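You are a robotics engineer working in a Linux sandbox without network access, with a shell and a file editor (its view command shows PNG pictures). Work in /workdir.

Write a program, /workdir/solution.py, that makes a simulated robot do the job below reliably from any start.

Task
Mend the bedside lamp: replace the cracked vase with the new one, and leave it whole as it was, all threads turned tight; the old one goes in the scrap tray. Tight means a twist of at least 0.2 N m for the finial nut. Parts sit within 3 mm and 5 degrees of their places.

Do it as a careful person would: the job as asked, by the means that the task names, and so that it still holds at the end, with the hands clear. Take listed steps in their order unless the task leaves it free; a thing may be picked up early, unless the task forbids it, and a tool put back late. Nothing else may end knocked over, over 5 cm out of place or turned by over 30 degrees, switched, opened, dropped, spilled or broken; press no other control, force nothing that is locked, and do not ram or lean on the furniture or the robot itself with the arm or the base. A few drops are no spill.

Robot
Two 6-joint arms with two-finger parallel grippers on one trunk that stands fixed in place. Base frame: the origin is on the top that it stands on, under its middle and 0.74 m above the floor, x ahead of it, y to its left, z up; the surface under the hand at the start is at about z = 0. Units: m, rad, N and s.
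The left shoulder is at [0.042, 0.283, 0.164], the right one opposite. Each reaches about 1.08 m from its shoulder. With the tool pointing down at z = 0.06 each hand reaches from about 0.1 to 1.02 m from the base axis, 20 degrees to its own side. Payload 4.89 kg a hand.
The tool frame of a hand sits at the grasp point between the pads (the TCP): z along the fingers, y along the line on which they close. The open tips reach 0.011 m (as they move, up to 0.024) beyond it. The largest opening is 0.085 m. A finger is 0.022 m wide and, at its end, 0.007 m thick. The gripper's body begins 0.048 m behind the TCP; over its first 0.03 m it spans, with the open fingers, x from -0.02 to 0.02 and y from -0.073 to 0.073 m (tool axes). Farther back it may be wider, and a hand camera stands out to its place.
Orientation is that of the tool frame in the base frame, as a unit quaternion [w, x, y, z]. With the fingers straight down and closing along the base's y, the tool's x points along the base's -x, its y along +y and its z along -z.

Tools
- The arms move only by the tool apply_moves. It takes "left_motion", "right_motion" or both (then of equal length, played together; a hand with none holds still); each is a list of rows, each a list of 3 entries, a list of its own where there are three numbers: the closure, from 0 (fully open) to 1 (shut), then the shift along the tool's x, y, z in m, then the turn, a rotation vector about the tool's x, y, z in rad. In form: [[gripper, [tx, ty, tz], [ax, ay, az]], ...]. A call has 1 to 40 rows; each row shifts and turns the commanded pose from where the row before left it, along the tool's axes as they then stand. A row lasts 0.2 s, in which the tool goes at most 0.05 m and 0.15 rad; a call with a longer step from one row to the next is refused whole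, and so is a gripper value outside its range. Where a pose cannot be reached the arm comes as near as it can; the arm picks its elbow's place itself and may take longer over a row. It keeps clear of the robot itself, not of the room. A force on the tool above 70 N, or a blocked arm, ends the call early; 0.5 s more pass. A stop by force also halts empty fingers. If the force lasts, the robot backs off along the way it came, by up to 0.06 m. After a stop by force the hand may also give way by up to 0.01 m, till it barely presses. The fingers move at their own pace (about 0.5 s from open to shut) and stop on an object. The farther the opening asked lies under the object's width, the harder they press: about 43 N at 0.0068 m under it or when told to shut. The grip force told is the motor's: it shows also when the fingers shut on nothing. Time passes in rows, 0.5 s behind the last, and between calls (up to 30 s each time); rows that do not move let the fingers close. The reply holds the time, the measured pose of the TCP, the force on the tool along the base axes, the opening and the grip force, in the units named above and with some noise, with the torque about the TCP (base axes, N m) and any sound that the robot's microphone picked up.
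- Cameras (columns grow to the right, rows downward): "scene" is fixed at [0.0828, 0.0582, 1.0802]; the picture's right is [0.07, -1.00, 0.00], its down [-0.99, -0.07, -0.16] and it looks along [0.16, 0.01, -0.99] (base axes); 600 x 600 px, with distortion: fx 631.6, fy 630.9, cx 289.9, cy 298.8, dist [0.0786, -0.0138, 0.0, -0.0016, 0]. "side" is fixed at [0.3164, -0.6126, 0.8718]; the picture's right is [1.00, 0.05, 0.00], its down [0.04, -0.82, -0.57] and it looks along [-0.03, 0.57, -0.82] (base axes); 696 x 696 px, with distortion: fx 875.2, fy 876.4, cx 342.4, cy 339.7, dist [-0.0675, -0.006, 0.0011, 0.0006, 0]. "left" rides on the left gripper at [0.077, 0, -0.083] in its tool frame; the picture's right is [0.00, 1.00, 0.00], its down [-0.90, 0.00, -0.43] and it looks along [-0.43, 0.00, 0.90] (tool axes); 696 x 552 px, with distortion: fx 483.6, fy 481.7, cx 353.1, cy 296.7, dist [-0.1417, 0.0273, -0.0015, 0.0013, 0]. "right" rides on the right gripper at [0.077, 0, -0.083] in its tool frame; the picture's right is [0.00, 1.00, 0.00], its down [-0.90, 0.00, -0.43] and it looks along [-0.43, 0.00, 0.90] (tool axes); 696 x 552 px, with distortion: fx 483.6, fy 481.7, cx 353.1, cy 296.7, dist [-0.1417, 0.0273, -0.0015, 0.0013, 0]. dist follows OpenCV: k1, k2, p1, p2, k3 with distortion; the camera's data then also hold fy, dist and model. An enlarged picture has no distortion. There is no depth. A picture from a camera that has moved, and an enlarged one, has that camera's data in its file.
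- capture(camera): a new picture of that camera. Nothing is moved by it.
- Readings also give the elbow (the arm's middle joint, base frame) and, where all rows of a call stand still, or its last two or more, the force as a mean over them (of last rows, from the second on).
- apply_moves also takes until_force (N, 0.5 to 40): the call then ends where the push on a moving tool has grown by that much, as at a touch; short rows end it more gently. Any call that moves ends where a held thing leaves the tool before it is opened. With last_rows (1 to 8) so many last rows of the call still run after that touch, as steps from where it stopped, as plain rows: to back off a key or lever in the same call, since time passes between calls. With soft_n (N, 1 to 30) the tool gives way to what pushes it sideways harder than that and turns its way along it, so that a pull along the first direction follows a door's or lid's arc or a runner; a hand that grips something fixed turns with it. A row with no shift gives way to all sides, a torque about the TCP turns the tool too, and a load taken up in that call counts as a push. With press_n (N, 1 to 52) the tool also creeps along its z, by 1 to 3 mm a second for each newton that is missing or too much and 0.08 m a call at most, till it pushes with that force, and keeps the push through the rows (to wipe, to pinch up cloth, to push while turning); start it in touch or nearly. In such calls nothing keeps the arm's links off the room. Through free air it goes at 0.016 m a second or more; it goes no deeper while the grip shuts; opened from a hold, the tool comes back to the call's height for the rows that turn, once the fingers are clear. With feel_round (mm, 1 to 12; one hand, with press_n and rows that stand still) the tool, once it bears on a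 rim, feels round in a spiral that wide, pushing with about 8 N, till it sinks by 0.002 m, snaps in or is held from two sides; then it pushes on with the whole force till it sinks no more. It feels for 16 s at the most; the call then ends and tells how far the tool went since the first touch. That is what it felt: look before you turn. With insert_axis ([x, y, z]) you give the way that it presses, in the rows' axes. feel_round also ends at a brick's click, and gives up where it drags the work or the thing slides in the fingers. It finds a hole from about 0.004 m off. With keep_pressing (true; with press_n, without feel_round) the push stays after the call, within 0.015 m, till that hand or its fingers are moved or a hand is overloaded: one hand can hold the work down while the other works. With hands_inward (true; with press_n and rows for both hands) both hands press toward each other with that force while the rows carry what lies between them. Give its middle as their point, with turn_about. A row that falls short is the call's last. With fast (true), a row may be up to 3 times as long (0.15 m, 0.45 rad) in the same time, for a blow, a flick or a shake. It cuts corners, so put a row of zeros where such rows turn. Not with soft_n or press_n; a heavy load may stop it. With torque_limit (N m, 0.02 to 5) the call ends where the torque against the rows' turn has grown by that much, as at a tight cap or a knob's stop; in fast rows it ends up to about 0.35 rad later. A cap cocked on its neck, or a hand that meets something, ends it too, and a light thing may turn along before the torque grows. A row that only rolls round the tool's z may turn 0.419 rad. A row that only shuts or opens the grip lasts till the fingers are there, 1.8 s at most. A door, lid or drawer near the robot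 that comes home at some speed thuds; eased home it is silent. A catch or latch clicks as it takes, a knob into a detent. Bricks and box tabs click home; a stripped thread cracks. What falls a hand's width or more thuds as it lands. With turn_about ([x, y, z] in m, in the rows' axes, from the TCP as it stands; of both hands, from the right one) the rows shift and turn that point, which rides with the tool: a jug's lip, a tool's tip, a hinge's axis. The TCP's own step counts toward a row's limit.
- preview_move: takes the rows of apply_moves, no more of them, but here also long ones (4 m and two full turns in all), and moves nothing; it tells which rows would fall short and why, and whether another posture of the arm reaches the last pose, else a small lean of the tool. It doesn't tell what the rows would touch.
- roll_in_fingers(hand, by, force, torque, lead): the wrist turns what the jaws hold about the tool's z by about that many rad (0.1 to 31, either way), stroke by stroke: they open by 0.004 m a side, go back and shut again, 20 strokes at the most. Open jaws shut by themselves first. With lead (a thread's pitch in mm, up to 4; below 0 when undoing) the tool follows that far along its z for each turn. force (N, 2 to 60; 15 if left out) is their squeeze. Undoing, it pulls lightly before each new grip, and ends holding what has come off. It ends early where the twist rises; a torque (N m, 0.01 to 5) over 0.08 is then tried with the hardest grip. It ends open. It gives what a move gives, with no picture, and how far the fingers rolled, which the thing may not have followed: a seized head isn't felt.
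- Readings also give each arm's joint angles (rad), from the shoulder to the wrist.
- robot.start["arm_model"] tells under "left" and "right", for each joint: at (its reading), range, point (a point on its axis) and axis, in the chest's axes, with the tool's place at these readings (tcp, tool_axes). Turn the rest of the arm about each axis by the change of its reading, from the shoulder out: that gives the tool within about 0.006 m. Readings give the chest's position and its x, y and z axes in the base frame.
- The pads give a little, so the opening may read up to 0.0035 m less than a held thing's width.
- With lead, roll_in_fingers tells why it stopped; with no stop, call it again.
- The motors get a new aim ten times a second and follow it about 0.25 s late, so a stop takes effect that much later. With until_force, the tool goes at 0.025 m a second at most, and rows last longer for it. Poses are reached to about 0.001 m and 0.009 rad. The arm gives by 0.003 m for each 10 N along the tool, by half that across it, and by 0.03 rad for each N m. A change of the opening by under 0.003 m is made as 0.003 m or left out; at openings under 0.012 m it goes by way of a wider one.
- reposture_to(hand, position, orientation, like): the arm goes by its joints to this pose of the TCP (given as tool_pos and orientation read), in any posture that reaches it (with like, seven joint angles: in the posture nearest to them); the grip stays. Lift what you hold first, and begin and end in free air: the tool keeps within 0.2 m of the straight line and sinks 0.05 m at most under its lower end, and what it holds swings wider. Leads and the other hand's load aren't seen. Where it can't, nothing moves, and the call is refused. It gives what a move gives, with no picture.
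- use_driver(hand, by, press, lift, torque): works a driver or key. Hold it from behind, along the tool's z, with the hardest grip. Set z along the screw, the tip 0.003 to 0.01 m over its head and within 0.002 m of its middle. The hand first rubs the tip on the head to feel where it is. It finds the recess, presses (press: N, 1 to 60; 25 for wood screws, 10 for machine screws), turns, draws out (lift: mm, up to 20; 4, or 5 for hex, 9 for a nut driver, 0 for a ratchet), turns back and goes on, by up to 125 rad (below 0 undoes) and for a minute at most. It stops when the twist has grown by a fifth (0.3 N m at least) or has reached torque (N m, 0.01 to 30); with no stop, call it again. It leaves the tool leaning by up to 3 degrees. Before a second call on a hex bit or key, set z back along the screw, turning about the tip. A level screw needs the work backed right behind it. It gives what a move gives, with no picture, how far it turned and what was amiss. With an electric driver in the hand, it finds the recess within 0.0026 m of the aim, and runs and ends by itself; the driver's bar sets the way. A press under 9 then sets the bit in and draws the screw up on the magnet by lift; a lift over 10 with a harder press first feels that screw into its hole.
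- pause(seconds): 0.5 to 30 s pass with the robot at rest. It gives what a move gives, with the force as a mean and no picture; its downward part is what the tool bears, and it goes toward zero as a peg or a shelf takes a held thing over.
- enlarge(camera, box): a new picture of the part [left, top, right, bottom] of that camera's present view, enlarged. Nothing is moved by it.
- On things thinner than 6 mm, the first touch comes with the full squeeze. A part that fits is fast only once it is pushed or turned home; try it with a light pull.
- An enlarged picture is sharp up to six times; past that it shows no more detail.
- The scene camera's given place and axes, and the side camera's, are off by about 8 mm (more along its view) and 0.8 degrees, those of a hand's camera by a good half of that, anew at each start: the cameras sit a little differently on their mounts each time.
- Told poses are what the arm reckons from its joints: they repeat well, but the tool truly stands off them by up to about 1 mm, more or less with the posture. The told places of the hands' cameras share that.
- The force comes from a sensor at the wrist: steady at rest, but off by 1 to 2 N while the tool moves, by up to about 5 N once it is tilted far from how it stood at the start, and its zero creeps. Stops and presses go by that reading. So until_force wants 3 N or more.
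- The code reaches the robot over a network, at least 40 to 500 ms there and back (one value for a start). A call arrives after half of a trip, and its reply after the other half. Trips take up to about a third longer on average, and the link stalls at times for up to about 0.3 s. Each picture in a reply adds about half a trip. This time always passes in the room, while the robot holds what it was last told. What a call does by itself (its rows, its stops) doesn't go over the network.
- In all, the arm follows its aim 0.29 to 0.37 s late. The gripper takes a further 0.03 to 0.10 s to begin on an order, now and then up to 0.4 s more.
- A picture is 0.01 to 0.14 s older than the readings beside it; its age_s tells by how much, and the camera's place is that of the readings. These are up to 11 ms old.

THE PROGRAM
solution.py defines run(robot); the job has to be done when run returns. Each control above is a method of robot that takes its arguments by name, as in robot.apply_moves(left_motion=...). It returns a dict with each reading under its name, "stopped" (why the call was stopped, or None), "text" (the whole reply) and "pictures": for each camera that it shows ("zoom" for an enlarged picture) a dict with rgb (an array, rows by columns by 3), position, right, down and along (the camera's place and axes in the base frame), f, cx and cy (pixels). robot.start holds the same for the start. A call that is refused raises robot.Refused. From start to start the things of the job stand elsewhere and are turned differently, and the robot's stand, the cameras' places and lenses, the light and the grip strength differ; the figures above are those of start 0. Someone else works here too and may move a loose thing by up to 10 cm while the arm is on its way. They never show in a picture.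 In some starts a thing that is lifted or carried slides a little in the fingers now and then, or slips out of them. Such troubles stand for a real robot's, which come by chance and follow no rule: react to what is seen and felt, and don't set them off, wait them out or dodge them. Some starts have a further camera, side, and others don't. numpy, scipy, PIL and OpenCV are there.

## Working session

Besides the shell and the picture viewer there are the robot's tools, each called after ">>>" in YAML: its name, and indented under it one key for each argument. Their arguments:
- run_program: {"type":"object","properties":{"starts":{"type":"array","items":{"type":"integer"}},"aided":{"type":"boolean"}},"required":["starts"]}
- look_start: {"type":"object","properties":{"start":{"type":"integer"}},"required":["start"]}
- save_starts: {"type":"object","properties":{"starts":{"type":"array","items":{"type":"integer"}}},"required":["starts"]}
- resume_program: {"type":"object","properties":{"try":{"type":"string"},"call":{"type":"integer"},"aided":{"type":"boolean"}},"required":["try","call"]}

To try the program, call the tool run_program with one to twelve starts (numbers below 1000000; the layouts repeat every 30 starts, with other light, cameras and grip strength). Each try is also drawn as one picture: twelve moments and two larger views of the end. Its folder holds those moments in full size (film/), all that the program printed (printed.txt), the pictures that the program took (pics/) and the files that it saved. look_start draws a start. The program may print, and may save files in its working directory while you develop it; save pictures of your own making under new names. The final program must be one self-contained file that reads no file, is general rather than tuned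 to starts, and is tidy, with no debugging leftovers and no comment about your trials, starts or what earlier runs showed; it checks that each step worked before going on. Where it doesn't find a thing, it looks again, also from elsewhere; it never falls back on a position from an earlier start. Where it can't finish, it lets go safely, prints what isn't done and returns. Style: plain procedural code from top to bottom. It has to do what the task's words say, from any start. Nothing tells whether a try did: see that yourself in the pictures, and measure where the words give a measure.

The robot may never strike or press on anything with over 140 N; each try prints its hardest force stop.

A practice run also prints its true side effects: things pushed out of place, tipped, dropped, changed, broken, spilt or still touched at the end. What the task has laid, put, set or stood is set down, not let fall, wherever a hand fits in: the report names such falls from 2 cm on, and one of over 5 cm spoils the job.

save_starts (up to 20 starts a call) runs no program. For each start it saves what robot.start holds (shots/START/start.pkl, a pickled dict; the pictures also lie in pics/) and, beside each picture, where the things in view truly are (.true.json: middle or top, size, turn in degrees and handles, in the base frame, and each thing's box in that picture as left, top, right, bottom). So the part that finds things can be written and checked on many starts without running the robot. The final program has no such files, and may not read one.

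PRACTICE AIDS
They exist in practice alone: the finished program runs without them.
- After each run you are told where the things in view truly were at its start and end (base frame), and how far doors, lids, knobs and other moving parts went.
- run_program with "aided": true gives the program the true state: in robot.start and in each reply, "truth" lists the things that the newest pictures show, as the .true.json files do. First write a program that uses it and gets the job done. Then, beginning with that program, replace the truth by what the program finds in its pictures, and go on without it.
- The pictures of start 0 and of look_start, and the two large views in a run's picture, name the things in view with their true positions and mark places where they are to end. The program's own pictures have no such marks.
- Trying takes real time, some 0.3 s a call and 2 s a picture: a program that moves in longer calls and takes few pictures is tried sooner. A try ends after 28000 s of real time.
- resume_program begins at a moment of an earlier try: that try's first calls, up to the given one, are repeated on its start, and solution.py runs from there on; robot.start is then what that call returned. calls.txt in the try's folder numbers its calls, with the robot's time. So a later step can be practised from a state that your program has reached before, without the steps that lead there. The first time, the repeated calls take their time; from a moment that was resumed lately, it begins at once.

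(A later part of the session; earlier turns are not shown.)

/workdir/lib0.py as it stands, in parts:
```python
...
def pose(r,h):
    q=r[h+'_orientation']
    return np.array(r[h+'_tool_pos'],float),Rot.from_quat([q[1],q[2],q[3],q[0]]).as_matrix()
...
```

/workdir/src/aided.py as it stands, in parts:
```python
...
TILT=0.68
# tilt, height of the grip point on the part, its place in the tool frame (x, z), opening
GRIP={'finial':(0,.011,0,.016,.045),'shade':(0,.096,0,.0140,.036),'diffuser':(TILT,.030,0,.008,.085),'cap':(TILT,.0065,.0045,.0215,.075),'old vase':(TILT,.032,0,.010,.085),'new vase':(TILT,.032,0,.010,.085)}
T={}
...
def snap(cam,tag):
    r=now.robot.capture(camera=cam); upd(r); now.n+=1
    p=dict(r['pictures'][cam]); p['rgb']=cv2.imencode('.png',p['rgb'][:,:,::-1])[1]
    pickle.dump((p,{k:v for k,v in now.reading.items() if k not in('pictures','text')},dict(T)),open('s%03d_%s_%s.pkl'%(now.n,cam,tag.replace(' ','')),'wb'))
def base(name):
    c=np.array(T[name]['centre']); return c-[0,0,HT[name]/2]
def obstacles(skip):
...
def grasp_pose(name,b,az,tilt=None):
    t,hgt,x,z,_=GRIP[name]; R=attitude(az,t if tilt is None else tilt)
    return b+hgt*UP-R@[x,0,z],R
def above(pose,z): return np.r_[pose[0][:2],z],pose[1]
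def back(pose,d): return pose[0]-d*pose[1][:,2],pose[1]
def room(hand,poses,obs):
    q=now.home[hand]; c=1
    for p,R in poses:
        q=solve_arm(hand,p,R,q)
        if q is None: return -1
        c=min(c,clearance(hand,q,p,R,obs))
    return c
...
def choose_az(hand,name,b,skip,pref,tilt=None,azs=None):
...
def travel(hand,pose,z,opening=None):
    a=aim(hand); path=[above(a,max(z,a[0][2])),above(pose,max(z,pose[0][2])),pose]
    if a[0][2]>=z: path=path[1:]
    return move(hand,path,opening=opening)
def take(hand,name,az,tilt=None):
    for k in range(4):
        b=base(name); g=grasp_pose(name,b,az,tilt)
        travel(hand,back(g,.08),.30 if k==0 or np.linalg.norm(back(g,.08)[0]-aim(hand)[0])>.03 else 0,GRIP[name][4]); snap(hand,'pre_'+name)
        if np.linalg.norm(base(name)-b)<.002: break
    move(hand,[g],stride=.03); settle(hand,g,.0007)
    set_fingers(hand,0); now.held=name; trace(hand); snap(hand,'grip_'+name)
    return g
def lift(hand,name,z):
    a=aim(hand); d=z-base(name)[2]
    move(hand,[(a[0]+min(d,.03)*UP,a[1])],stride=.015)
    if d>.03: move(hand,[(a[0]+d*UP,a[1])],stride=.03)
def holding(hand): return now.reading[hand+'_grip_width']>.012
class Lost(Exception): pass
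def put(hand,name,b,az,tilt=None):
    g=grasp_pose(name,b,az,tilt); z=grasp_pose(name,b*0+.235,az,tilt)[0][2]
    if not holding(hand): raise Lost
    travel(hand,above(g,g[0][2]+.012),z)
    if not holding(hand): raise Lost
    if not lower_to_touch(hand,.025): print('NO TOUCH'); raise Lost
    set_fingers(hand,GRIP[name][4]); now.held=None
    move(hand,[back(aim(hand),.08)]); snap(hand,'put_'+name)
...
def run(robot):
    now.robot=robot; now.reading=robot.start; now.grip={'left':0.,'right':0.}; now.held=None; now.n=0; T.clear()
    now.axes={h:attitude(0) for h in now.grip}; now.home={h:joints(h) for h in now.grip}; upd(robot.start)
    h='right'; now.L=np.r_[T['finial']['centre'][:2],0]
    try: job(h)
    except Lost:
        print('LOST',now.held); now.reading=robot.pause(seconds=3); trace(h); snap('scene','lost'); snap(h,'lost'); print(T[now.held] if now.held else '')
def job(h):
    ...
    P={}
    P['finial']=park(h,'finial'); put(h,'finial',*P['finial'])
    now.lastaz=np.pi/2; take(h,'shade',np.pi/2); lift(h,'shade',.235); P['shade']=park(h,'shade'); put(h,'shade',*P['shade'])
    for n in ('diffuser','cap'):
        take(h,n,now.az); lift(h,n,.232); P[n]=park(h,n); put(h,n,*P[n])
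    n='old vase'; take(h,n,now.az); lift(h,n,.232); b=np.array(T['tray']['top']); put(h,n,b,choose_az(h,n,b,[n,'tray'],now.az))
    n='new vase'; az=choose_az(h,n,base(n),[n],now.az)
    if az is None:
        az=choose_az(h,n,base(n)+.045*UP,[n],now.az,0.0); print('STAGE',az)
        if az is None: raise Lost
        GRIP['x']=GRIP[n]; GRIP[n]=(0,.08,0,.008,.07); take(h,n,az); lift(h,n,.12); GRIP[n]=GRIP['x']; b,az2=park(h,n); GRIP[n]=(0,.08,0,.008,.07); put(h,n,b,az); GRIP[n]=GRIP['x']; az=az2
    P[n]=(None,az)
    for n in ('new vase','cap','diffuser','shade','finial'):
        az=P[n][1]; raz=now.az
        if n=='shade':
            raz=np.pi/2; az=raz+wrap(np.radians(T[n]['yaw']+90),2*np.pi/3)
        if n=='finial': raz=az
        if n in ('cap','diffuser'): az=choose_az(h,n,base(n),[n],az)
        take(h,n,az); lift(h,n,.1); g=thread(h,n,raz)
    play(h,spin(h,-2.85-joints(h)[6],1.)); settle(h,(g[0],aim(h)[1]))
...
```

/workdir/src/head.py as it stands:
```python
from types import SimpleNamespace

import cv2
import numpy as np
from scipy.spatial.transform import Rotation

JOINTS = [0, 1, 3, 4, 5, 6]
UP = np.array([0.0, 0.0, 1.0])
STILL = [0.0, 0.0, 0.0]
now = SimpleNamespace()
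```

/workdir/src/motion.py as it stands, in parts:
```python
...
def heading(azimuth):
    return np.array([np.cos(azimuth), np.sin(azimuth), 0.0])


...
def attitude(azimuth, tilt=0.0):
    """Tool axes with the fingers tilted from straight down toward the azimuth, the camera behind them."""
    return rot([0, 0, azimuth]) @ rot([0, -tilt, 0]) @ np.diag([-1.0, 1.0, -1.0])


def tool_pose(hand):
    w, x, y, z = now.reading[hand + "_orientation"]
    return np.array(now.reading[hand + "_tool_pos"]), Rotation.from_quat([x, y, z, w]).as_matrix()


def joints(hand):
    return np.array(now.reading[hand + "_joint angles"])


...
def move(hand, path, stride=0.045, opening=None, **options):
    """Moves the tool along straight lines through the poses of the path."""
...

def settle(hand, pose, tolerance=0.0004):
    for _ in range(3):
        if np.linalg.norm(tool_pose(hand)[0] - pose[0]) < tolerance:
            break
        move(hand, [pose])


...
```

```bash
cd /workdir; python3 - <<'E'
s=open('src/aided.py').read()
s=s.replace("'cap':(TILT,.0065,.0045,.0215,.075)","'cap':(.45,.005,.005,.0205,.075)")
a=s.index("        az=choose_az(h,n,base(n)+.045*UP"); b=s.index("    P[n]=(None,az)")
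s=s[:a]+'''        GRIP['x']=GRIP[n]; top=(0,.08,0,.008,.07); GRIP[n]=top
        hh=h; az=choose_az(h,n,base(n),[n],now.az); print('STAGE',az)
        if az is None:
            travel(h,(np.array([.35,-.35,.35]),attitude(1.2)),.35); hh='left'
            move(hh,[(np.array([.06,.42,.47])+.52*heading(a),attitude(a-.25)) for a in (1.3,.8,.3,-.4)]); now.home[hh]=joints(hh)
            az=choose_az(hh,n,base(n),[n],-1.2)
        if az is None: raise Lost
        take(hh,n,az); lift(hh,n,.04)
        obs=obstacles([n]); c=[]
        for x in np.arange(.2,.42,.03):
            for y in np.arange(-.1,.25,.03):
                d=(np.hypot(obs[:,0]-x,obs[:,1]-y)-obs[:,2]).min()
                if d>.06 and np.hypot(x-.06,y-.42)>.3: c.append((np.hypot(x-.25,y+.05),x,y))
        for _,x,y in sorted(c):
            b=np.array([x,y,0]); GRIP[n]=GRIP['x']; g=grasp_pose(n,b,1.8); ok=room(h,[g,back(g,.09)],obs)>.01; GRIP[n]=top
            az=choose_az(hh,n,b,[n],az) if ok else az
            if ok and az is not None: break
        put(hh,n,b,az); GRIP[n]=GRIP['x']
        if hh=='left':
            travel(hh,(np.array([.06,.42,.47])+.52*heading(-.4),attitude(-.65)),.4)
            move(hh,[(np.array([.06,.42,.47])+.52*heading(a),attitude(a-.25)) for a in (.3,.8,1.3,1.8)])
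        az=choose_az(h,n,base(n),[n],now.az)
'''+s[b:]
s=s.replace("def holding(hand): return now.reading[hand+'_grip_width']>.012","def holding(hand): return now.reading[hand+'_grip_width']>.014")
s=s.replace("    if d>.03: move(hand","    if not holding(hand): raise Lost\n    if d>.03: move(hand")
s=s.replace("""    try: job(h)
    except Lost:
        print('LOST',now.held);""","""    try: job(h)
    except Exception as e:
        import traceback; print(traceback.format_exc()[-400:]); print('LOST',now.held);""")
s=s.replace("    travel(hand,above(g,g[0][2]+.012),z)\n","    travel(hand,above(g,g[0][2]+.012),z)\n    snap(hand,'carried_'+name)\n")
open('src/aided.py','w').write(s)
m=open('src/motion.py').read()
m=m.replace("""        if np.linalg.norm(tool_pose(hand)[0] - pose[0]) < tolerance:
            break
        move(hand, [pose])""","""        position = tool_pose(hand)[0]
        if np.linalg.norm(position - pose[0]) < tolerance:
            break
        move(hand, [(position + 0.7 * (pose[0] - position), pose[1])])""").replace("tolerance=0.0004","tolerance=0.0005")
open('src/motion.py','w').write(m)
E
cat src/head.py src/motion.py src/aided.py > solution.py
```

```text
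(no output)
```

>>> run_program:
  starts: [1,2,3,4,5,6,7,8,9,10,11,12]
  aided: true

```text
start 1: the program ran to its end; ended at 166 s after 102 calls; force stops 0; side effects: old cracked was dropped, not set down; picture: runs/011_start1/film.png
truly, at the start (base frame, m): new vase middle [0.284, 0.235, 0.043], turned -161.0 degrees; brass vase cap middle [0.325, 0.0, 0.116], turned -90.0 degrees; opal diffuser middle [0.325, 0.0, 0.158], turned -90.0 degrees; pleated bedside shade middle [0.325, 0.0, 0.161], turned -90.0 degrees; finial nut middle [0.325, 0.0, 0.224], turned -90.0 degrees; cracked vase middle [0.325, 0.0, 0.067], turned -90.0 degrees; old scrap top [0.386, -0.319, 0.004], turned -113.0 degrees; leaflet middle [0.534, 0.086, 0.133], turned -89.0 degrees
truly, at the end (base frame, m): new vase middle [0.284, 0.235, 0.043], turned -161.0 degrees; brass vase cap middle [0.181, 0.06, 0.007], turned -90.0 degrees; opal diffuser middle [0.541, -0.219, 0.035], turned -75.0 degrees; pleated bedside shade middle [0.581, -0.5, 0.048], turned -90.0 degrees; finial nut middle [0.181, -0.101, 0.015], turned -98.0 degrees; cracked vase middle [0.326, 0.0, 0.067], turned -109.0 degrees; old scrap top [0.386, -0.319, 0.004], turned -113.0 degrees; weighted lamp foot middle [0.325, 0.0, 0.109], turned -90.0 degrees; leaflet middle [0.534, 0.086, 0.133], turned -89.0 degrees; scrap tray middle [0.386, -0.319, 0.015], turned -113.0 degrees
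.2243, 0.037] F[0.9, 0.7, 1.9] w0.0475 | diffuser in hand [-3.  -0.3  5. ] tilt 0 TOUCH 
 133.0 r [0.5397, -0.2242, 0.037] F[0.5, 0.7, 0.7] w0.0852 | diffuser in hand [-2.9 -0.4  4.9] tilt 0  
 134.1 r [0.5311, -0.2731, 0.0992] F[0.6, 1.0, 0.8] w0.0852  
 138.1 r [0.3102, -0.0372, 0.2062] F[0.4, 0.4, 0.6] w0.0751  
 139.5 r [0.3234, -0.0039, 0.1351] F[0.2, 0.4, 0.7] w0.0751  
 141.5 r [0.3233, -0.0041, 0.1353] F[-0.1, 0.1, 3.4] w0.0420  
 141.5 r [0.3233, -0.0041, 0.1353] F[-0.1, 0.1, 3.4] w0.0420 | cap in hand [ 4.5 -0.  19.3] tilt 0  
 142.7 r [0.3234, -0.0039, 0.1647] F[0.3, 0.8, -0.2] w0.0420 | cap in hand [ 4.8 -0.  19.6] tilt 0  
 144.2 r [0.3232, -0.004, 0.2579] F[0.4, 0.7, -0.1] w0.0420 | cap in hand [ 4.3 -0.2 18.9] tilt 0  
az cap 1.2 room 0.029
 147.1 r [0.1791, 0.0558, 0.0376] F[0.4, 1.1, 0.0] w0.0420 | cap in hand [ 4.5 -0.2 19.6] tilt 0  
 148.6 r [0.1791, 0.0564, 0.0264] F[0.3, 0.0, 1.8] w0.0420 | cap in hand [ 4.9 -0.4 19.2] tilt 0 TOUCH 
 149.9 r [0.1791, 0.0564, 0.0264] F[0.5, 0.8, 0.8] w0.0756 | cap in hand [ 4.9 -0.4 19.2] tilt 0  
 151.1 r [0.1662, 0.0227, 0.0979] F[0.5, 0.8, 0.6] w0.0756  
 154.5 r [0.3046, -0.0517, 0.1272] F[0.5, 0.7, 1.0] w0.0852  
 155.9 r [0.3232, -0.0065, 0.0646] F[0.7, 0.8, 0.9] w0.0852  
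 156.8 r [0.3226, -0.0057, 0.0646] F[0.5, 0.8, 1.0] w0.0852  
 158.8 r [0.3225, -0.0059, 0.065] F[0.1, -0.1, 3.7] w0.0569  
 158.8 r [0.3225, -0.0059, 0.065] F[0.1, -0.1, 3.7] w0.0569 | old vase in hand [-6.2 -0.2  2.5] tilt 0  
 160.0 r [0.3226, -0.0059, 0.094] F[0.7, 1.0, -0.8] w0.0569 | old vase in hand [-6.2 -0.1  2.5] tilt 0  
 162.0 r [0.3223, -0.0058, 0.2729] F[0.7, 0.9, 0.4] w0.0000 | old vase in hand [124.9  -1.3 163.8] tilt 0 TOUCH ['stopped in row 6 (right hand): the held thing left the tool; the commanded pose is now the measured one']
az old vase 1.2 room 0.093
ne 326, in job
    n='old vase'; take(h,n,now.az); lift(h,n,.232); b=np.array(T['tray']['top']); put(h,n,b,choose_az(h,n,b,[n,'tray'],now.az))
                                                                                  ~~~^^^^^^^^^^^^^^^^^^^^^^^^^^^^^^^^^^^^^^^^^^
  File "solution.py", line 252, in put
    if not holding(hand): raise Lost
                          ^^^^^^^^^^
<run_path>.Lost

LOST old vase
 165.6 r [0.3223, -0.0059, 0.2729] F[0.5, 1.1, 0.6] w0.0000 | old vase in hand [124.8  -1.3 163.9] tilt 0  
{'name': 'cracked vase', 'centre': [0.326, 0.0, 0.067], 'size': [0.057, 0.054, 0.085], 'yaw': -109.0, 'tilt': 0, 'foot_top_z': [0.024, 0.109]}

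start 2: the program ran to its end; ended at 245 s after 159 calls; force stops 0; side effects: none; picture: runs/011_start2/film.png
truly, at the start (base frame, m): new vase middle [0.041, 0.115, 0.043], turned 47.0 degrees; opal diffuser middle [0.225, 0.05, 0.158], turned -90.0 degrees; pleated bedside shade middle [0.225, 0.05, 0.161], turned -90.0 degrees; finial nut middle [0.225, 0.05, 0.224], turned -90.0 degrees; cracked vase middle [0.225, 0.05, 0.067], turned -90.0 degrees; old scrap top [0.307, -0.263, 0.004], turned -85.0 degrees; leaflet middle [0.499, 0.112, 0.133], turned -95.0 degrees
truly, at the end (base frame, m): new vase middle [0.291, 0.171, 0.043], turned 47.0 degrees; brass vase cap middle [0.461, -0.179, 0.007], turned -122.0 degrees; opal diffuser middle [0.462, -0.459, 0.035], turned -75.0 degrees; pleated bedside shade middle [0.581, -0.299, 0.048], turned -90.0 degrees; finial nut middle [0.181, -0.099, 0.015], turned -114.0 degrees; cracked vase middle [0.309, -0.26, 0.047], turned -67.0 degrees; old scrap top [0.307, -0.263, 0.004], turned -85.0 degrees; scrap tray middle [0.307, -0.263, 0.015], turned -85.0 degrees; weighted lamp foot middle [0.225, 0.05, 0.109], turned -90.0 degrees
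 [0.3097, -0.2674, 0.0442] F[0.6, -1.9, 3.2] w0.0568 | old vase in hand [-7.5  0.5  2.5] tilt 0 TOUCH 
 191.9 r [0.3097, -0.2674, 0.0442] F[0.2, -1.1, 2.8] w0.0848 | old vase in hand [-7.5  0.5  2.5] tilt 0  
 193.2 r [0.3108, -0.3176, 0.1062] F[-0.1, -1.3, 1.4] w0.0848  
STAGE None
 200.3 r [0.3108, -0.3179, 0.1096] F[0.0, -0.8, 1.7] w0.0848  ["right hand out of reach, approached as far as the arm can: row 1 (row 1: the arm would meet the robot's body; short by 0.037 m and 0.0 rad)"]
 206.4 l [0.5386, 0.2165, 0.4726] F[-0.1, -0.4, 0.1] w0.0852  
az new vase -1.2 room 0.098
 210.5 l [0.0412, 0.1149, 0.1679] F[0.7, -0.5, 0.5] w0.0705  
 212.4 l [0.0417, 0.1149, 0.0886] F[0.2, -0.6, 0.8] w0.0705  
 213.5 l [0.0417, 0.115, 0.0886] F[0.1, -0.8, 1.0] w0.0705  
 214.6 l [0.0407, 0.1152, 0.0876] F[0.1, -0.6, 0.3] w0.0705  
 215.7 l [0.0404, 0.1143, 0.0887] F[0.2, -0.8, 0.9] w0.0705  
 217.6 l [0.0404, 0.1144, 0.0889] F[0.6, -0.3, 1.9] w0.0368  
 217.6 l [0.0404, 0.1144, 0.0889] F[0.6, -0.3, 1.9] w0.0368 | new vase in hand [ 0.6  0.8 45.9] tilt 1  
 219.3 l [0.0405, 0.1145, 0.1185] F[0.5, -0.3, -1.5] w0.0368 | new vase in hand [ 1.  -0.3 46.5] tilt 1  
 220.4 l [0.0401, 0.1148, 0.1279] F[0.5, -0.1, -1.9] w0.0368 | new vase in hand [ 0.6 -0.  45.9] tilt 1  
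az new vase -1.2 room 0.055
 224.8 l [0.2908, 0.1701, 0.1008] F[-0.2, -0.4, -1.0] w0.0368 | new vase in hand [ 1.1  0.5 45.8] tilt 1  
 226.8 l [0.2908, 0.1701, 0.0887] F[0.5, -0.3, -1.3] w0.0368 | new vase in hand [ 1.   0.6 45.7] tilt 0 TOUCH 
 228.5 l [0.2909, 0.17, 0.0889] F[0.8, -0.5, 0.3] w0.0699 | new vase in hand [ 1.2  0.4 45.9] tilt 0  
 229.8 l [0.2901, 0.1703, 0.1688] F[0.4, -0.5, 0.0] w0.0699  
 233.7 l [0.5395, 0.2175, 0.47] F[0.2, -0.4, -0.1] w0.0699  
 239.8 l [-0.058, 0.9271, 0.4677] F[0.6, -0.4, 0.0] w0.0699  
  r = _umath_linalg.det(a, signature=signature)
alg/_linalg.py", line 1862, in svd
    u, s, vh = gufunc(a, signature=signature)
               ~~~~~~^^^^^^^^^^^^^^^^^^^^^^^^
    raise LinAlgError("SVD did not converge")
numpy.linalg.LinAlgError: SVD did not converge

LOST None
 244.7 r [0.3108, -0.3178, 0.1095] F[0.4, -1.2, 1.7] w0.0848

start 3: the program ran to its end; ended at 378 s after 196 calls; force stops 0; side effects: none; picture: runs/011_start3/film.png
truly, at the start (base frame, m): new vase middle [0.328, 0.209, 0.043], turned -178.0 degrees; opal diffuser middle [0.275, 0.1, 0.158], turned -90.0 degrees; pleated bedside shade middle [0.275, 0.1, 0.161], turned -90.0 degrees; finial nut middle [0.275, 0.1, 0.224], turned -90.0 degrees; cracked vase middle [0.275, 0.1, 0.067], turned -90.0 degrees; old scrap top [0.385, -0.217, 0.004], turned -86.0 degrees; leaflet middle [0.534, 0.121, 0.133], turned -91.0 degrees; scrap tray middle [0.385, -0.217, 0.015], turned -86.0 degrees
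truly, at the end (base frame, m): new vase middle [0.275, 0.101, 0.067], turned 136.0 degrees; brass vase cap middle [0.275, 0.1, 0.116], turned -88.0 degrees; opal diffuser middle [0.275, 0.1, 0.158], turned -85.0 degrees; pleated bedside shade middle [0.275, 0.1, 0.161], turned -90.0 degrees; finial nut middle [0.275, 0.1, 0.224], turned 77.0 degrees; cracked vase middle [0.387, -0.217, 0.047], turned -90.0 degrees; weighted lamp foot middle [0.275, 0.1, 0.109], turned -90.0 degrees; leaflet middle [0.534, 0.121, 0.133], turned -91.0 degrees
2, -0.3, 0.4] w0.0376 | finial in hand [-0.6  0.8 10. ] tilt 0  
 334.4 r [0.275, 0.1008, 0.2399] F[0.6, -0.9, 0.2] w0.0265 | finial in hand [-0.8  0.3  9.9] tilt 0  
{'name': 'finial nut', 'centre': [0.275, 0.1, 0.23], 'size': [0.027, 0.027, 0.03], 'yaw': 91.0, 'tilt': 0, 'foot_top_z': [0.215, 0.245]} -90.0 -90.0 [0.06, 0.06, 0.05]
 338.6 r [0.2749, 0.101, 0.2397] F[0.1, -0.2, 0.6] w0.0380 | finial in hand [-0.5  0.9  9.7] tilt 0  
 342.7 r [0.2748, 0.1011, 0.2383] F[0.9, -0.2, 0.4] w0.0265 | finial in hand [-1.   0.6  9.3] tilt 0  
{'name': 'finial nut', 'centre': [0.275, 0.1, 0.229], 'size': [0.027, 0.027, 0.03], 'yaw': 125.0, 'tilt': 0, 'foot_top_z': [0.214, 0.244]} -90.0 -90.0 [-0.02, 0.05, 0.06]
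 346.8 r [0.2748, 0.1012, 0.238] F[0.6, -0.3, 0.3] w0.0380 | finial in hand [-0.6  1.2  9. ] tilt 0  
 350.9 r [0.2751, 0.1008, 0.2365] F[1.3, -0.4, 0.4] w0.0268 | finial in hand [-0.8  0.2  9.5] tilt 0  
{'name': 'finial nut', 'centre': [0.275, 0.1, 0.227], 'size': [0.027, 0.027, 0.03], 'yaw': 159.0, 'tilt': 0, 'foot_top_z': [0.212, 0.242]} -90.0 -90.0 [0.02, 0.08, 0.05]
 355.1 r [0.275, 0.101, 0.2366] F[0.5, -0.3, 0.2] w0.0383 | finial in hand [-0.6  0.9  9.6] tilt 0  
 359.2 r [0.2747, 0.1009, 0.2355] F[1.0, -0.3, 0.7] w0.0268 | finial in hand [-0.8  0.6  9.5] tilt 0  
{'name': 'finial nut', 'centre': [0.275, 0.1, 0.226], 'size': [0.027, 0.027, 0.03], 'yaw': -168.0, 'tilt': 0, 'foot_top_z': [0.211, 0.241]} -90.0 -90.0 [0.04, 0.03, 0.05]
 363.4 r [0.2746, 0.1012, 0.2354] F[0.3, -0.4, 0.0] w0.0376 | finial in hand [-0.4  1.2  9.4] tilt 0  
 367.5 r [0.2748, 0.1013, 0.2342] F[0.9, -0.1, 0.2] w0.0265 | finial in hand [-1.2  0.6 10.2] tilt 0  
{'name': 'finial nut', 'centre': [0.275, 0.1, 0.224], 'size': [0.027, 0.027, 0.03], 'yaw': -134.0, 'tilt': 0, 'foot_top_z': [0.209, 0.239]} -90.0 -90.0 [0.02, 0.02, 0.05]
 371.6 r [0.2746, 0.1012, 0.2347] F[0.5, -0.5, 0.3] w0.0383 | finial in hand [-0.4  1.2 10.7] tilt 0  
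 374.4 r [0.2749, 0.1006, 0.2332] F[0.4, -0.7, -0.2] w0.0259 | finial in hand [ 0.5 -0.4  9.2] tilt 0 TOUCH ['stopped in row 10 (right hand): the torque grew by the amount asked; the commanded pose is now the measured one']
{'name': 'finial nut', 'centre': [0.275, 0.1, 0.224], 'size': [0.027, 0.027, 0.03], 'yaw': 77.0, 'tilt': 0, 'foot_top_z': [0.209, 0.239]} -90.0 -90.0 [-0.11, 0.05, -0.19]
 375.9 r [0.275, 0.1008, 0.2337] F[0.4, -0.3, 0.1] w0.0504 | finial in hand [ 0.8 -0.4  9.7] tilt 0  
 377.5 r [0.2745, 0.1004, 0.3335] F[0.4, -0.4, 0.0] w0.0504

start 4: the program ran to its end; ended at 388 s after 215 calls; force stops 0; side effects: none; picture: runs/011_start4/film.png
truly, at the start (base frame, m): new vase middle [0.243, 0.144, 0.043], turned 172.0 degrees; brass vase cap middle [0.325, 0.0, 0.116], turned -90.0 degrees; opal diffuser middle [0.325, 0.0, 0.158], turned -90.0 degrees; pleated bedside shade middle [0.325, 0.0, 0.161], turned -90.0 degrees; finial nut middle [0.325, 0.0, 0.224], turned -90.0 degrees; cracked vase middle [0.325, 0.0, 0.067], turned -90.0 degrees; old scrap top [0.377, -0.208, 0.004], turned -125.0 degrees; leaflet middle [0.618, -0.032, 0.133], turned -93.0 degrees; scrap tray middle [0.377, -0.208, 0.015], turned -125.0 degrees; weighted lamp foot middle [0.325, 0.0, 0.109], turned -90.0 degrees
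truly, at the end (base frame, m): new vase middle [0.325, -0.001, 0.067], turned 160.0 degrees; brass vase cap middle [0.325, 0.0, 0.116], turned -89.0 degrees; opal diffuser middle [0.325, 0.0, 0.158], turned -90.0 degrees; pleated bedside shade middle [0.325, 0.0, 0.161], turned -90.0 degrees; finial nut middle [0.325, 0.0, 0.224], turned 88.0 degrees; cracked vase middle [0.378, -0.208, 0.047], turned -79.0 degrees; old scrap top [0.377, -0.208, 0.004], turned -125.0 degrees; weighted lamp foot middle [0.325, 0.0, 0.109], turned -90.0 degrees; leaflet middle [0.618, -0.032, 0.133], turned -93.0 degrees; scrap tray middle [0.377, -0.208, 0.015], turned -125.0 degrees
7, 0.1, 0.6] w0.0384 | finial in hand [ 0.3 -0.2  9.9] tilt 0  
 345.1 r [0.3249, -0.0003, 0.2396] F[-0.1, -0.3, -0.3] w0.0269 | finial in hand [ 0.3 -0.1  9.6] tilt 0  
{'name': 'finial nut', 'centre': [0.325, 0.0, 0.23], 'size': [0.027, 0.027, 0.03], 'yaw': 104.0, 'tilt': 0, 'foot_top_z': [0.215, 0.245]} -90.0 -90.0 [0.05, 0.01, 0.03]
 349.1 r [0.3248, -0.0002, 0.2398] F[0.1, 0.3, -0.6] w0.0381 | finial in hand [ 0.2 -0.1  9.8] tilt 0  
 353.2 r [0.3249, -0.0002, 0.2386] F[0.4, 0.7, -0.1] w0.0263 | finial in hand [ 0.2 -0.   9.6] tilt 0  
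{'name': 'finial nut', 'centre': [0.325, 0.0, 0.229], 'size': [0.027, 0.027, 0.03], 'yaw': 137.0, 'tilt': 0, 'foot_top_z': [0.214, 0.244]} -90.0 -90.0 [-0.08, 0.07, 0.04]
 357.3 r [0.3249, -0.0001, 0.2383] F[0.3, 0.2, -0.2] w0.0384 | finial in hand [ 0.1 -0.1  9.3] tilt 0  
 361.3 r [0.3249, -0.0003, 0.237] F[0.5, 0.3, 0.1] w0.0263 | finial in hand [ 0.3 -0.1 10. ] tilt 0  
{'name': 'finial nut', 'centre': [0.325, 0.0, 0.227], 'size': [0.027, 0.027, 0.03], 'yaw': 170.0, 'tilt': 0, 'foot_top_z': [0.212, 0.242]} -90.0 -90.0 [-0.04, 0.07, 0.03]
 365.3 r [0.3249, -0.0001, 0.2367] F[0.1, -0.2, -0.1] w0.0381 | finial in hand [ 0.1 -0.   9.7] tilt 0  
 369.4 r [0.325, 0.0, 0.2356] F[0.3, -0.1, -0.1] w0.0263 | finial in hand [-0.  -0.   9.6] tilt 0  
{'name': 'finial nut', 'centre': [0.325, 0.0, 0.226], 'size': [0.027, 0.027, 0.03], 'yaw': -156.0, 'tilt': 0, 'foot_top_z': [0.211, 0.241]} -90.0 -90.0 [-0.01, -0.01, 0.04]
 373.5 r [0.325, 0.0003, 0.2358] F[0.0, -0.3, 0.1] w0.0381 | finial in hand [-0.2  0.3  9.8] tilt 0  
 377.5 r [0.325, 0.0003, 0.2344] F[0.9, 0.4, 0.0] w0.0269 | finial in hand [-0.3  0.1 10.4] tilt 0  
{'name': 'finial nut', 'centre': [0.325, 0.0, 0.224], 'size': [0.027, 0.027, 0.03], 'yaw': -123.0, 'tilt': 0, 'foot_top_z': [0.209, 0.239]} -90.0 -90.0 [-0.08, 0.03, 0.03]
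 381.6 r [0.3247, 0.0004, 0.2341] F[0.4, -0.1, 0.0] w0.0381 | finial in hand [ 0.1  0.5 10.1] tilt 0  
 384.4 r [0.325, 0.0, 0.2335] F[0.3, -0.2, -0.4] w0.0269 | finial in hand [0.  0.  9.5] tilt 0 TOUCH ['stopped in row 10 (right hand): the torque grew by the amount asked; the commanded pose is now the measured one']
{'name': 'finial nut', 'centre': [0.325, 0.0, 0.224], 'size': [0.027, 0.027, 0.03], 'yaw': 88.0, 'tilt': 0, 'foot_top_z': [0.209, 0.239]} -90.0 -90.0 [0.03, 0.05, -0.22]
 385.8 r [0.325, 0.0, 0.2335] F[-0.2, -0.1, -0.6] w0.0496 | finial in hand [0.  0.  9.5] tilt 0  
 387.3 r [0.3246, -0.0004, 0.3336] F[0.4, -0.6, -0.8] w0.0496

start 5: the program ran to its end; ended at 374 s after 209 calls; force stops 0; side effects: none; picture: runs/011_start5/film.png
truly, at the start (base frame, m): new vase middle [0.143, 0.214, 0.043], turned 141.0 degrees; opal diffuser middle [0.275, 0.1, 0.158], turned -90.0 degrees; pleated bedside shade middle [0.275, 0.1, 0.161], turned -90.0 degrees; finial nut middle [0.275, 0.1, 0.224], turned -90.0 degrees; cracked vase middle [0.275, 0.1, 0.067], turned -90.0 degrees; old scrap top [0.4, -0.23, 0.004], turned -92.0 degrees; leaflet middle [0.586, 0.089, 0.133], turned -88.0 degrees; scrap tray middle [0.4, -0.23, 0.015], turned -92.0 degrees
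truly, at the end (base frame, m): new vase middle [0.275, 0.1, 0.067], turned 141.0 degrees; brass vase cap middle [0.275, 0.101, 0.116], turned -89.0 degrees; opal diffuser middle [0.275, 0.101, 0.158], turned -87.0 degrees; pleated bedside shade middle [0.275, 0.101, 0.161], turned -90.0 degrees; finial nut middle [0.275, 0.1, 0.224], turned 89.0 degrees; cracked vase middle [0.401, -0.23, 0.047], turned -90.0 degrees; old scrap top [0.4, -0.23, 0.004], turned -92.0 degrees; weighted lamp foot middle [0.275, 0.1, 0.109], turned -90.0 degrees; leaflet middle [0.586, 0.089, 0.133], turned -88.0 degrees
0.1, 0.3] w0.0382 | finial in hand [-0.8  0.2 10.3] tilt 0  
 331.8 r [0.2755, 0.1007, 0.24] F[-0.9, 0.1, 0.8] w0.0266 | finial in hand [-0.8 -0.2 10. ] tilt 0  
{'name': 'finial nut', 'centre': [0.275, 0.1, 0.23], 'size': [0.027, 0.027, 0.03], 'yaw': 103.0, 'tilt': 0, 'foot_top_z': [0.215, 0.245]} -90.0 -90.0 [-0.07, 0.01, 0.04]
 335.8 r [0.2755, 0.1008, 0.2398] F[0.1, 0.2, 0.3] w0.0374 | finial in hand [-0.9  0.3  9.8] tilt 0  
 339.9 r [0.2755, 0.1006, 0.2386] F[-0.3, -0.1, 0.4] w0.0263 | finial in hand [-0.7 -0.3  9.6] tilt 0  
{'name': 'finial nut', 'centre': [0.275, 0.1, 0.229], 'size': [0.027, 0.027, 0.03], 'yaw': 137.0, 'tilt': 0, 'foot_top_z': [0.214, 0.244]} -90.0 -90.0 [-0.06, -0.03, 0.02]
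 343.9 r [0.2756, 0.1008, 0.2386] F[-0.1, 0.0, 0.3] w0.0382 | finial in hand [-1.   0.3  9.6] tilt 0  
 347.9 r [0.2753, 0.1001, 0.2372] F[0.1, 0.0, 0.3] w0.0259 | finial in hand [-0.1 -0.2 10.2] tilt 0  
{'name': 'finial nut', 'centre': [0.275, 0.1, 0.227], 'size': [0.027, 0.027, 0.03], 'yaw': 175.0, 'tilt': 0, 'foot_top_z': [0.212, 0.242]} -90.0 -90.0 [-0.01, -0.02, 0.01]
 352.0 r [0.2756, 0.1002, 0.237] F[-0.2, 0.1, 0.1] w0.0385 | finial in hand [-0.6 -0.2 10. ] tilt 0  
 356.0 r [0.2753, 0.1004, 0.2358] F[-0.8, -0.5, 0.9] w0.0266 | finial in hand [-0.5 -0.1  9.8] tilt 0  
{'name': 'finial nut', 'centre': [0.275, 0.1, 0.226], 'size': [0.027, 0.027, 0.03], 'yaw': -151.0, 'tilt': 0, 'foot_top_z': [0.211, 0.241]} -90.0 -90.0 [-0.03, 0.02, 0.02]
 360.0 r [0.2757, 0.1006, 0.2357] F[-0.2, -0.2, 0.0] w0.0382 | finial in hand [-0.9  0.   9.7] tilt 0  
 364.4 r [0.2754, 0.1008, 0.2344] F[0.7, -0.2, 0.1] w0.0266 | finial in hand [-0.9 -0.1 10.4] tilt 0  
{'name': 'finial nut', 'centre': [0.275, 0.1, 0.224], 'size': [0.027, 0.027, 0.03], 'yaw': -118.0, 'tilt': 0, 'foot_top_z': [0.209, 0.239]} -90.0 -90.0 [0.06, 0.18, -0.01]
 368.4 r [0.2753, 0.1004, 0.2349] F[-0.1, 0.1, 0.3] w0.0382 | finial in hand [-0.5  0.1 10.9] tilt 0  
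 371.1 r [0.2754, 0.1006, 0.2339] F[0.1, 0.2, 0.1] w0.0266 | finial in hand [0.7 0.1 9.9] tilt 0 TOUCH ['stopped in row 10 (right hand): the torque grew by the amount asked; the commanded pose is now the measured one']
{'name': 'finial nut', 'centre': [0.275, 0.1, 0.224], 'size': [0.027, 0.027, 0.03], 'yaw': 89.0, 'tilt': 0, 'foot_top_z': [0.209, 0.239]} -90.0 -90.0 [0.06, 0.12, -0.3]
 372.5 r [0.2754, 0.1006, 0.234] F[-0.3, -0.2, 0.0] w0.0504 | finial in hand [ 0.7  0.1 10. ] tilt 0  
 373.9 r [0.275, 0.1004, 0.3345] F[-0.1, 0.1, -0.3] w0.0504

start 6: the program ran to its end; ended at 181 s after 90 calls; force stops 0; side effects: old cap is still touched; picture: runs/011_start6/film.png
truly, at the start (base frame, m): new vase middle [0.076, 0.211, 0.043], turned -114.0 degrees; brass vase cap middle [0.325, 0.1, 0.116], turned -90.0 degrees; opal diffuser middle [0.325, 0.1, 0.158], turned -90.0 degrees; pleated bedside shade middle [0.325, 0.1, 0.161], turned -90.0 degrees; finial nut middle [0.325, 0.1, 0.224], turned -90.0 degrees; cracked vase middle [0.325, 0.1, 0.067], turned -90.0 degrees; old scrap top [0.388, -0.121, 0.004], turned -97.0 degrees; leaflet middle [0.63, 0.014, 0.133], turned -84.0 degrees
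truly, at the end (base frame, m): new vase middle [0.076, 0.211, 0.043], turned -114.0 degrees; brass vase cap middle [0.461, -0.58, -0.007], turned -90.0 degrees; opal diffuser middle [0.579, -0.54, 0.035], turned -90.0 degrees; pleated bedside shade middle [0.461, -0.38, 0.048], turned -90.0 degrees; finial nut middle [0.181, -0.019, 0.015], turned -109.0 degrees; cracked vase middle [0.325, 0.1, 0.067], turned -90.0 degrees; old scrap top [0.388, -0.121, 0.004], turned -97.0 degrees
98, 0.1099] F[-0.1, -0.6, 0.3] w0.0364 | shade in hand [ 0.3  0.4 61.9] tilt 0  
 131.0 r [0.4611, -0.3798, 0.1908] F[-0.9, -0.2, -0.4] w0.0364  
 135.6 r [0.3046, 0.0482, 0.2204] F[-1.9, 1.0, -0.6] w0.0851  
 137.5 r [0.3237, 0.0955, 0.1593] F[-1.0, 1.7, -0.1] w0.0851  
 139.4 r [0.3235, 0.0954, 0.1596] F[-0.8, 1.3, 0.5] w0.0479  
 139.4 r [0.3235, 0.0954, 0.1596] F[-0.8, 1.3, 0.5] w0.0479 | diffuser in hand [-3.  -0.7  4.5] tilt 0  
 141.3 r [0.3236, 0.0955, 0.189] F[-2.0, 1.7, -1.5] w0.0479 | diffuser in hand [-2.4  0.3  4.5] tilt 0  
 142.8 r [0.3232, 0.0954, 0.2693] F[-0.7, 1.0, -1.0] w0.0479 | diffuser in hand [-3.  -0.   4.1] tilt 0  
az diffuser 1.2 room 0.06
 148.4 r [0.5775, -0.5446, 0.0485] F[-0.7, 0.9, 0.0] w0.0479 | diffuser in hand [-2.8  0.3  4.2] tilt 0  
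 150.6 r [0.5775, -0.5442, 0.0367] F[-1.3, 0.9, 1.2] w0.0479 | diffuser in hand [-2.4  0.1  4.1] tilt 0 TOUCH 
 152.1 r [0.5775, -0.5442, 0.0366] F[-1.0, 1.1, 0.1] w0.0851 | diffuser in hand [-2.5  0.1  4. ] tilt 0  
 153.4 r [0.5595, -0.5912, 0.0993] F[-1.0, 0.9, -0.7] w0.0851  
 159.5 r [0.3108, 0.064, 0.2055] F[-0.2, 0.9, 0.1] w0.0753  
 161.6 r [0.3242, 0.0953, 0.135] F[-1.7, 0.5, 0.3] w0.0753  
 162.8 r [0.3233, 0.0962, 0.1352] F[-1.7, 0.3, -0.3] w0.0753  
 164.4 r [0.3232, 0.096, 0.1356] F[-1.2, 0.6, 2.3] w0.0420  
 164.4 r [0.3232, 0.096, 0.1356] F[-1.2, 0.6, 2.3] w0.0420 | cap in hand [ 4.7 -0.2 19.5] tilt 0  
 166.2 r [0.3232, 0.0959, 0.1646] F[-1.2, 0.8, -1.2] w0.0420 | cap in hand [ 4.6 -0.2 19.6] tilt 0  
 168.0 r [0.323, 0.096, 0.2588] F[-0.4, 0.5, -0.4] w0.0420 | cap in hand [ 4.2 -0.4 18.8] tilt 0  
az cap 1.2 room 0.058
 173.6 r [0.4593, -0.5842, 0.0378] F[-0.3, 1.1, -1.1] w0.0420 | cap in hand [ 4.6  0.  19.8] tilt 0  
 176.0 r [0.4591, -0.5844, 0.0128] F[-1.1, 1.2, -0.3] w0.0420 | cap in hand [ 4.3 -0.1 19.9] tilt 0  
NO TOUCH
    try: job(h)
         ~~~^^^
  File "solution.py", line 325, in job
    take(h,n,now.az); lift(h,n,.232); P[n]=park(h,n); put(h,n,*P[n])
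                                                      ~~~^^^^^^^^^^^
  File "solution.py", line 256, in put
    if not lower_to_touch(hand,.025): print('NO TOUCH'); raise Lost
                                                         ^^^^^^^^^^
<run_path>.Lost

LOST cap
 179.8 r [0.4591, -0.5844, 0.0129] F[-1.0, 1.3, -0.3] w0.0420 | cap in hand [ 4.4 -0.1 20. ] tilt 0  
{'name': 'brass vase cap', 'centre': [0.461, -0.58, -0.007], 'size': [0.042, 0.04, 0.014], 'yaw': -90.0, 'tilt': 0, 'foot_top_z': [-0.014, 0.0]}

start 7: the program ran to its end; ended at 366 s after 216 calls; force stops 0; side effects: none; picture: runs/011_start7/film.png
truly, at the start (base frame, m): new vase middle [0.106, 0.134, 0.043], turned -151.0 degrees; brass vase cap middle [0.275, 0.1, 0.116], turned -90.0 degrees; opal diffuser middle [0.275, 0.1, 0.158], turned -90.0 degrees; pleated bedside shade middle [0.275, 0.1, 0.161], turned -90.0 degrees; finial nut middle [0.275, 0.1, 0.224], turned -90.0 degrees; cracked vase middle [0.275, 0.1, 0.067], turned -90.0 degrees; old scrap top [0.258, -0.11, 0.004], turned -91.0 degrees; leaflet middle [0.531, 0.052, 0.133], turned -78.0 degrees
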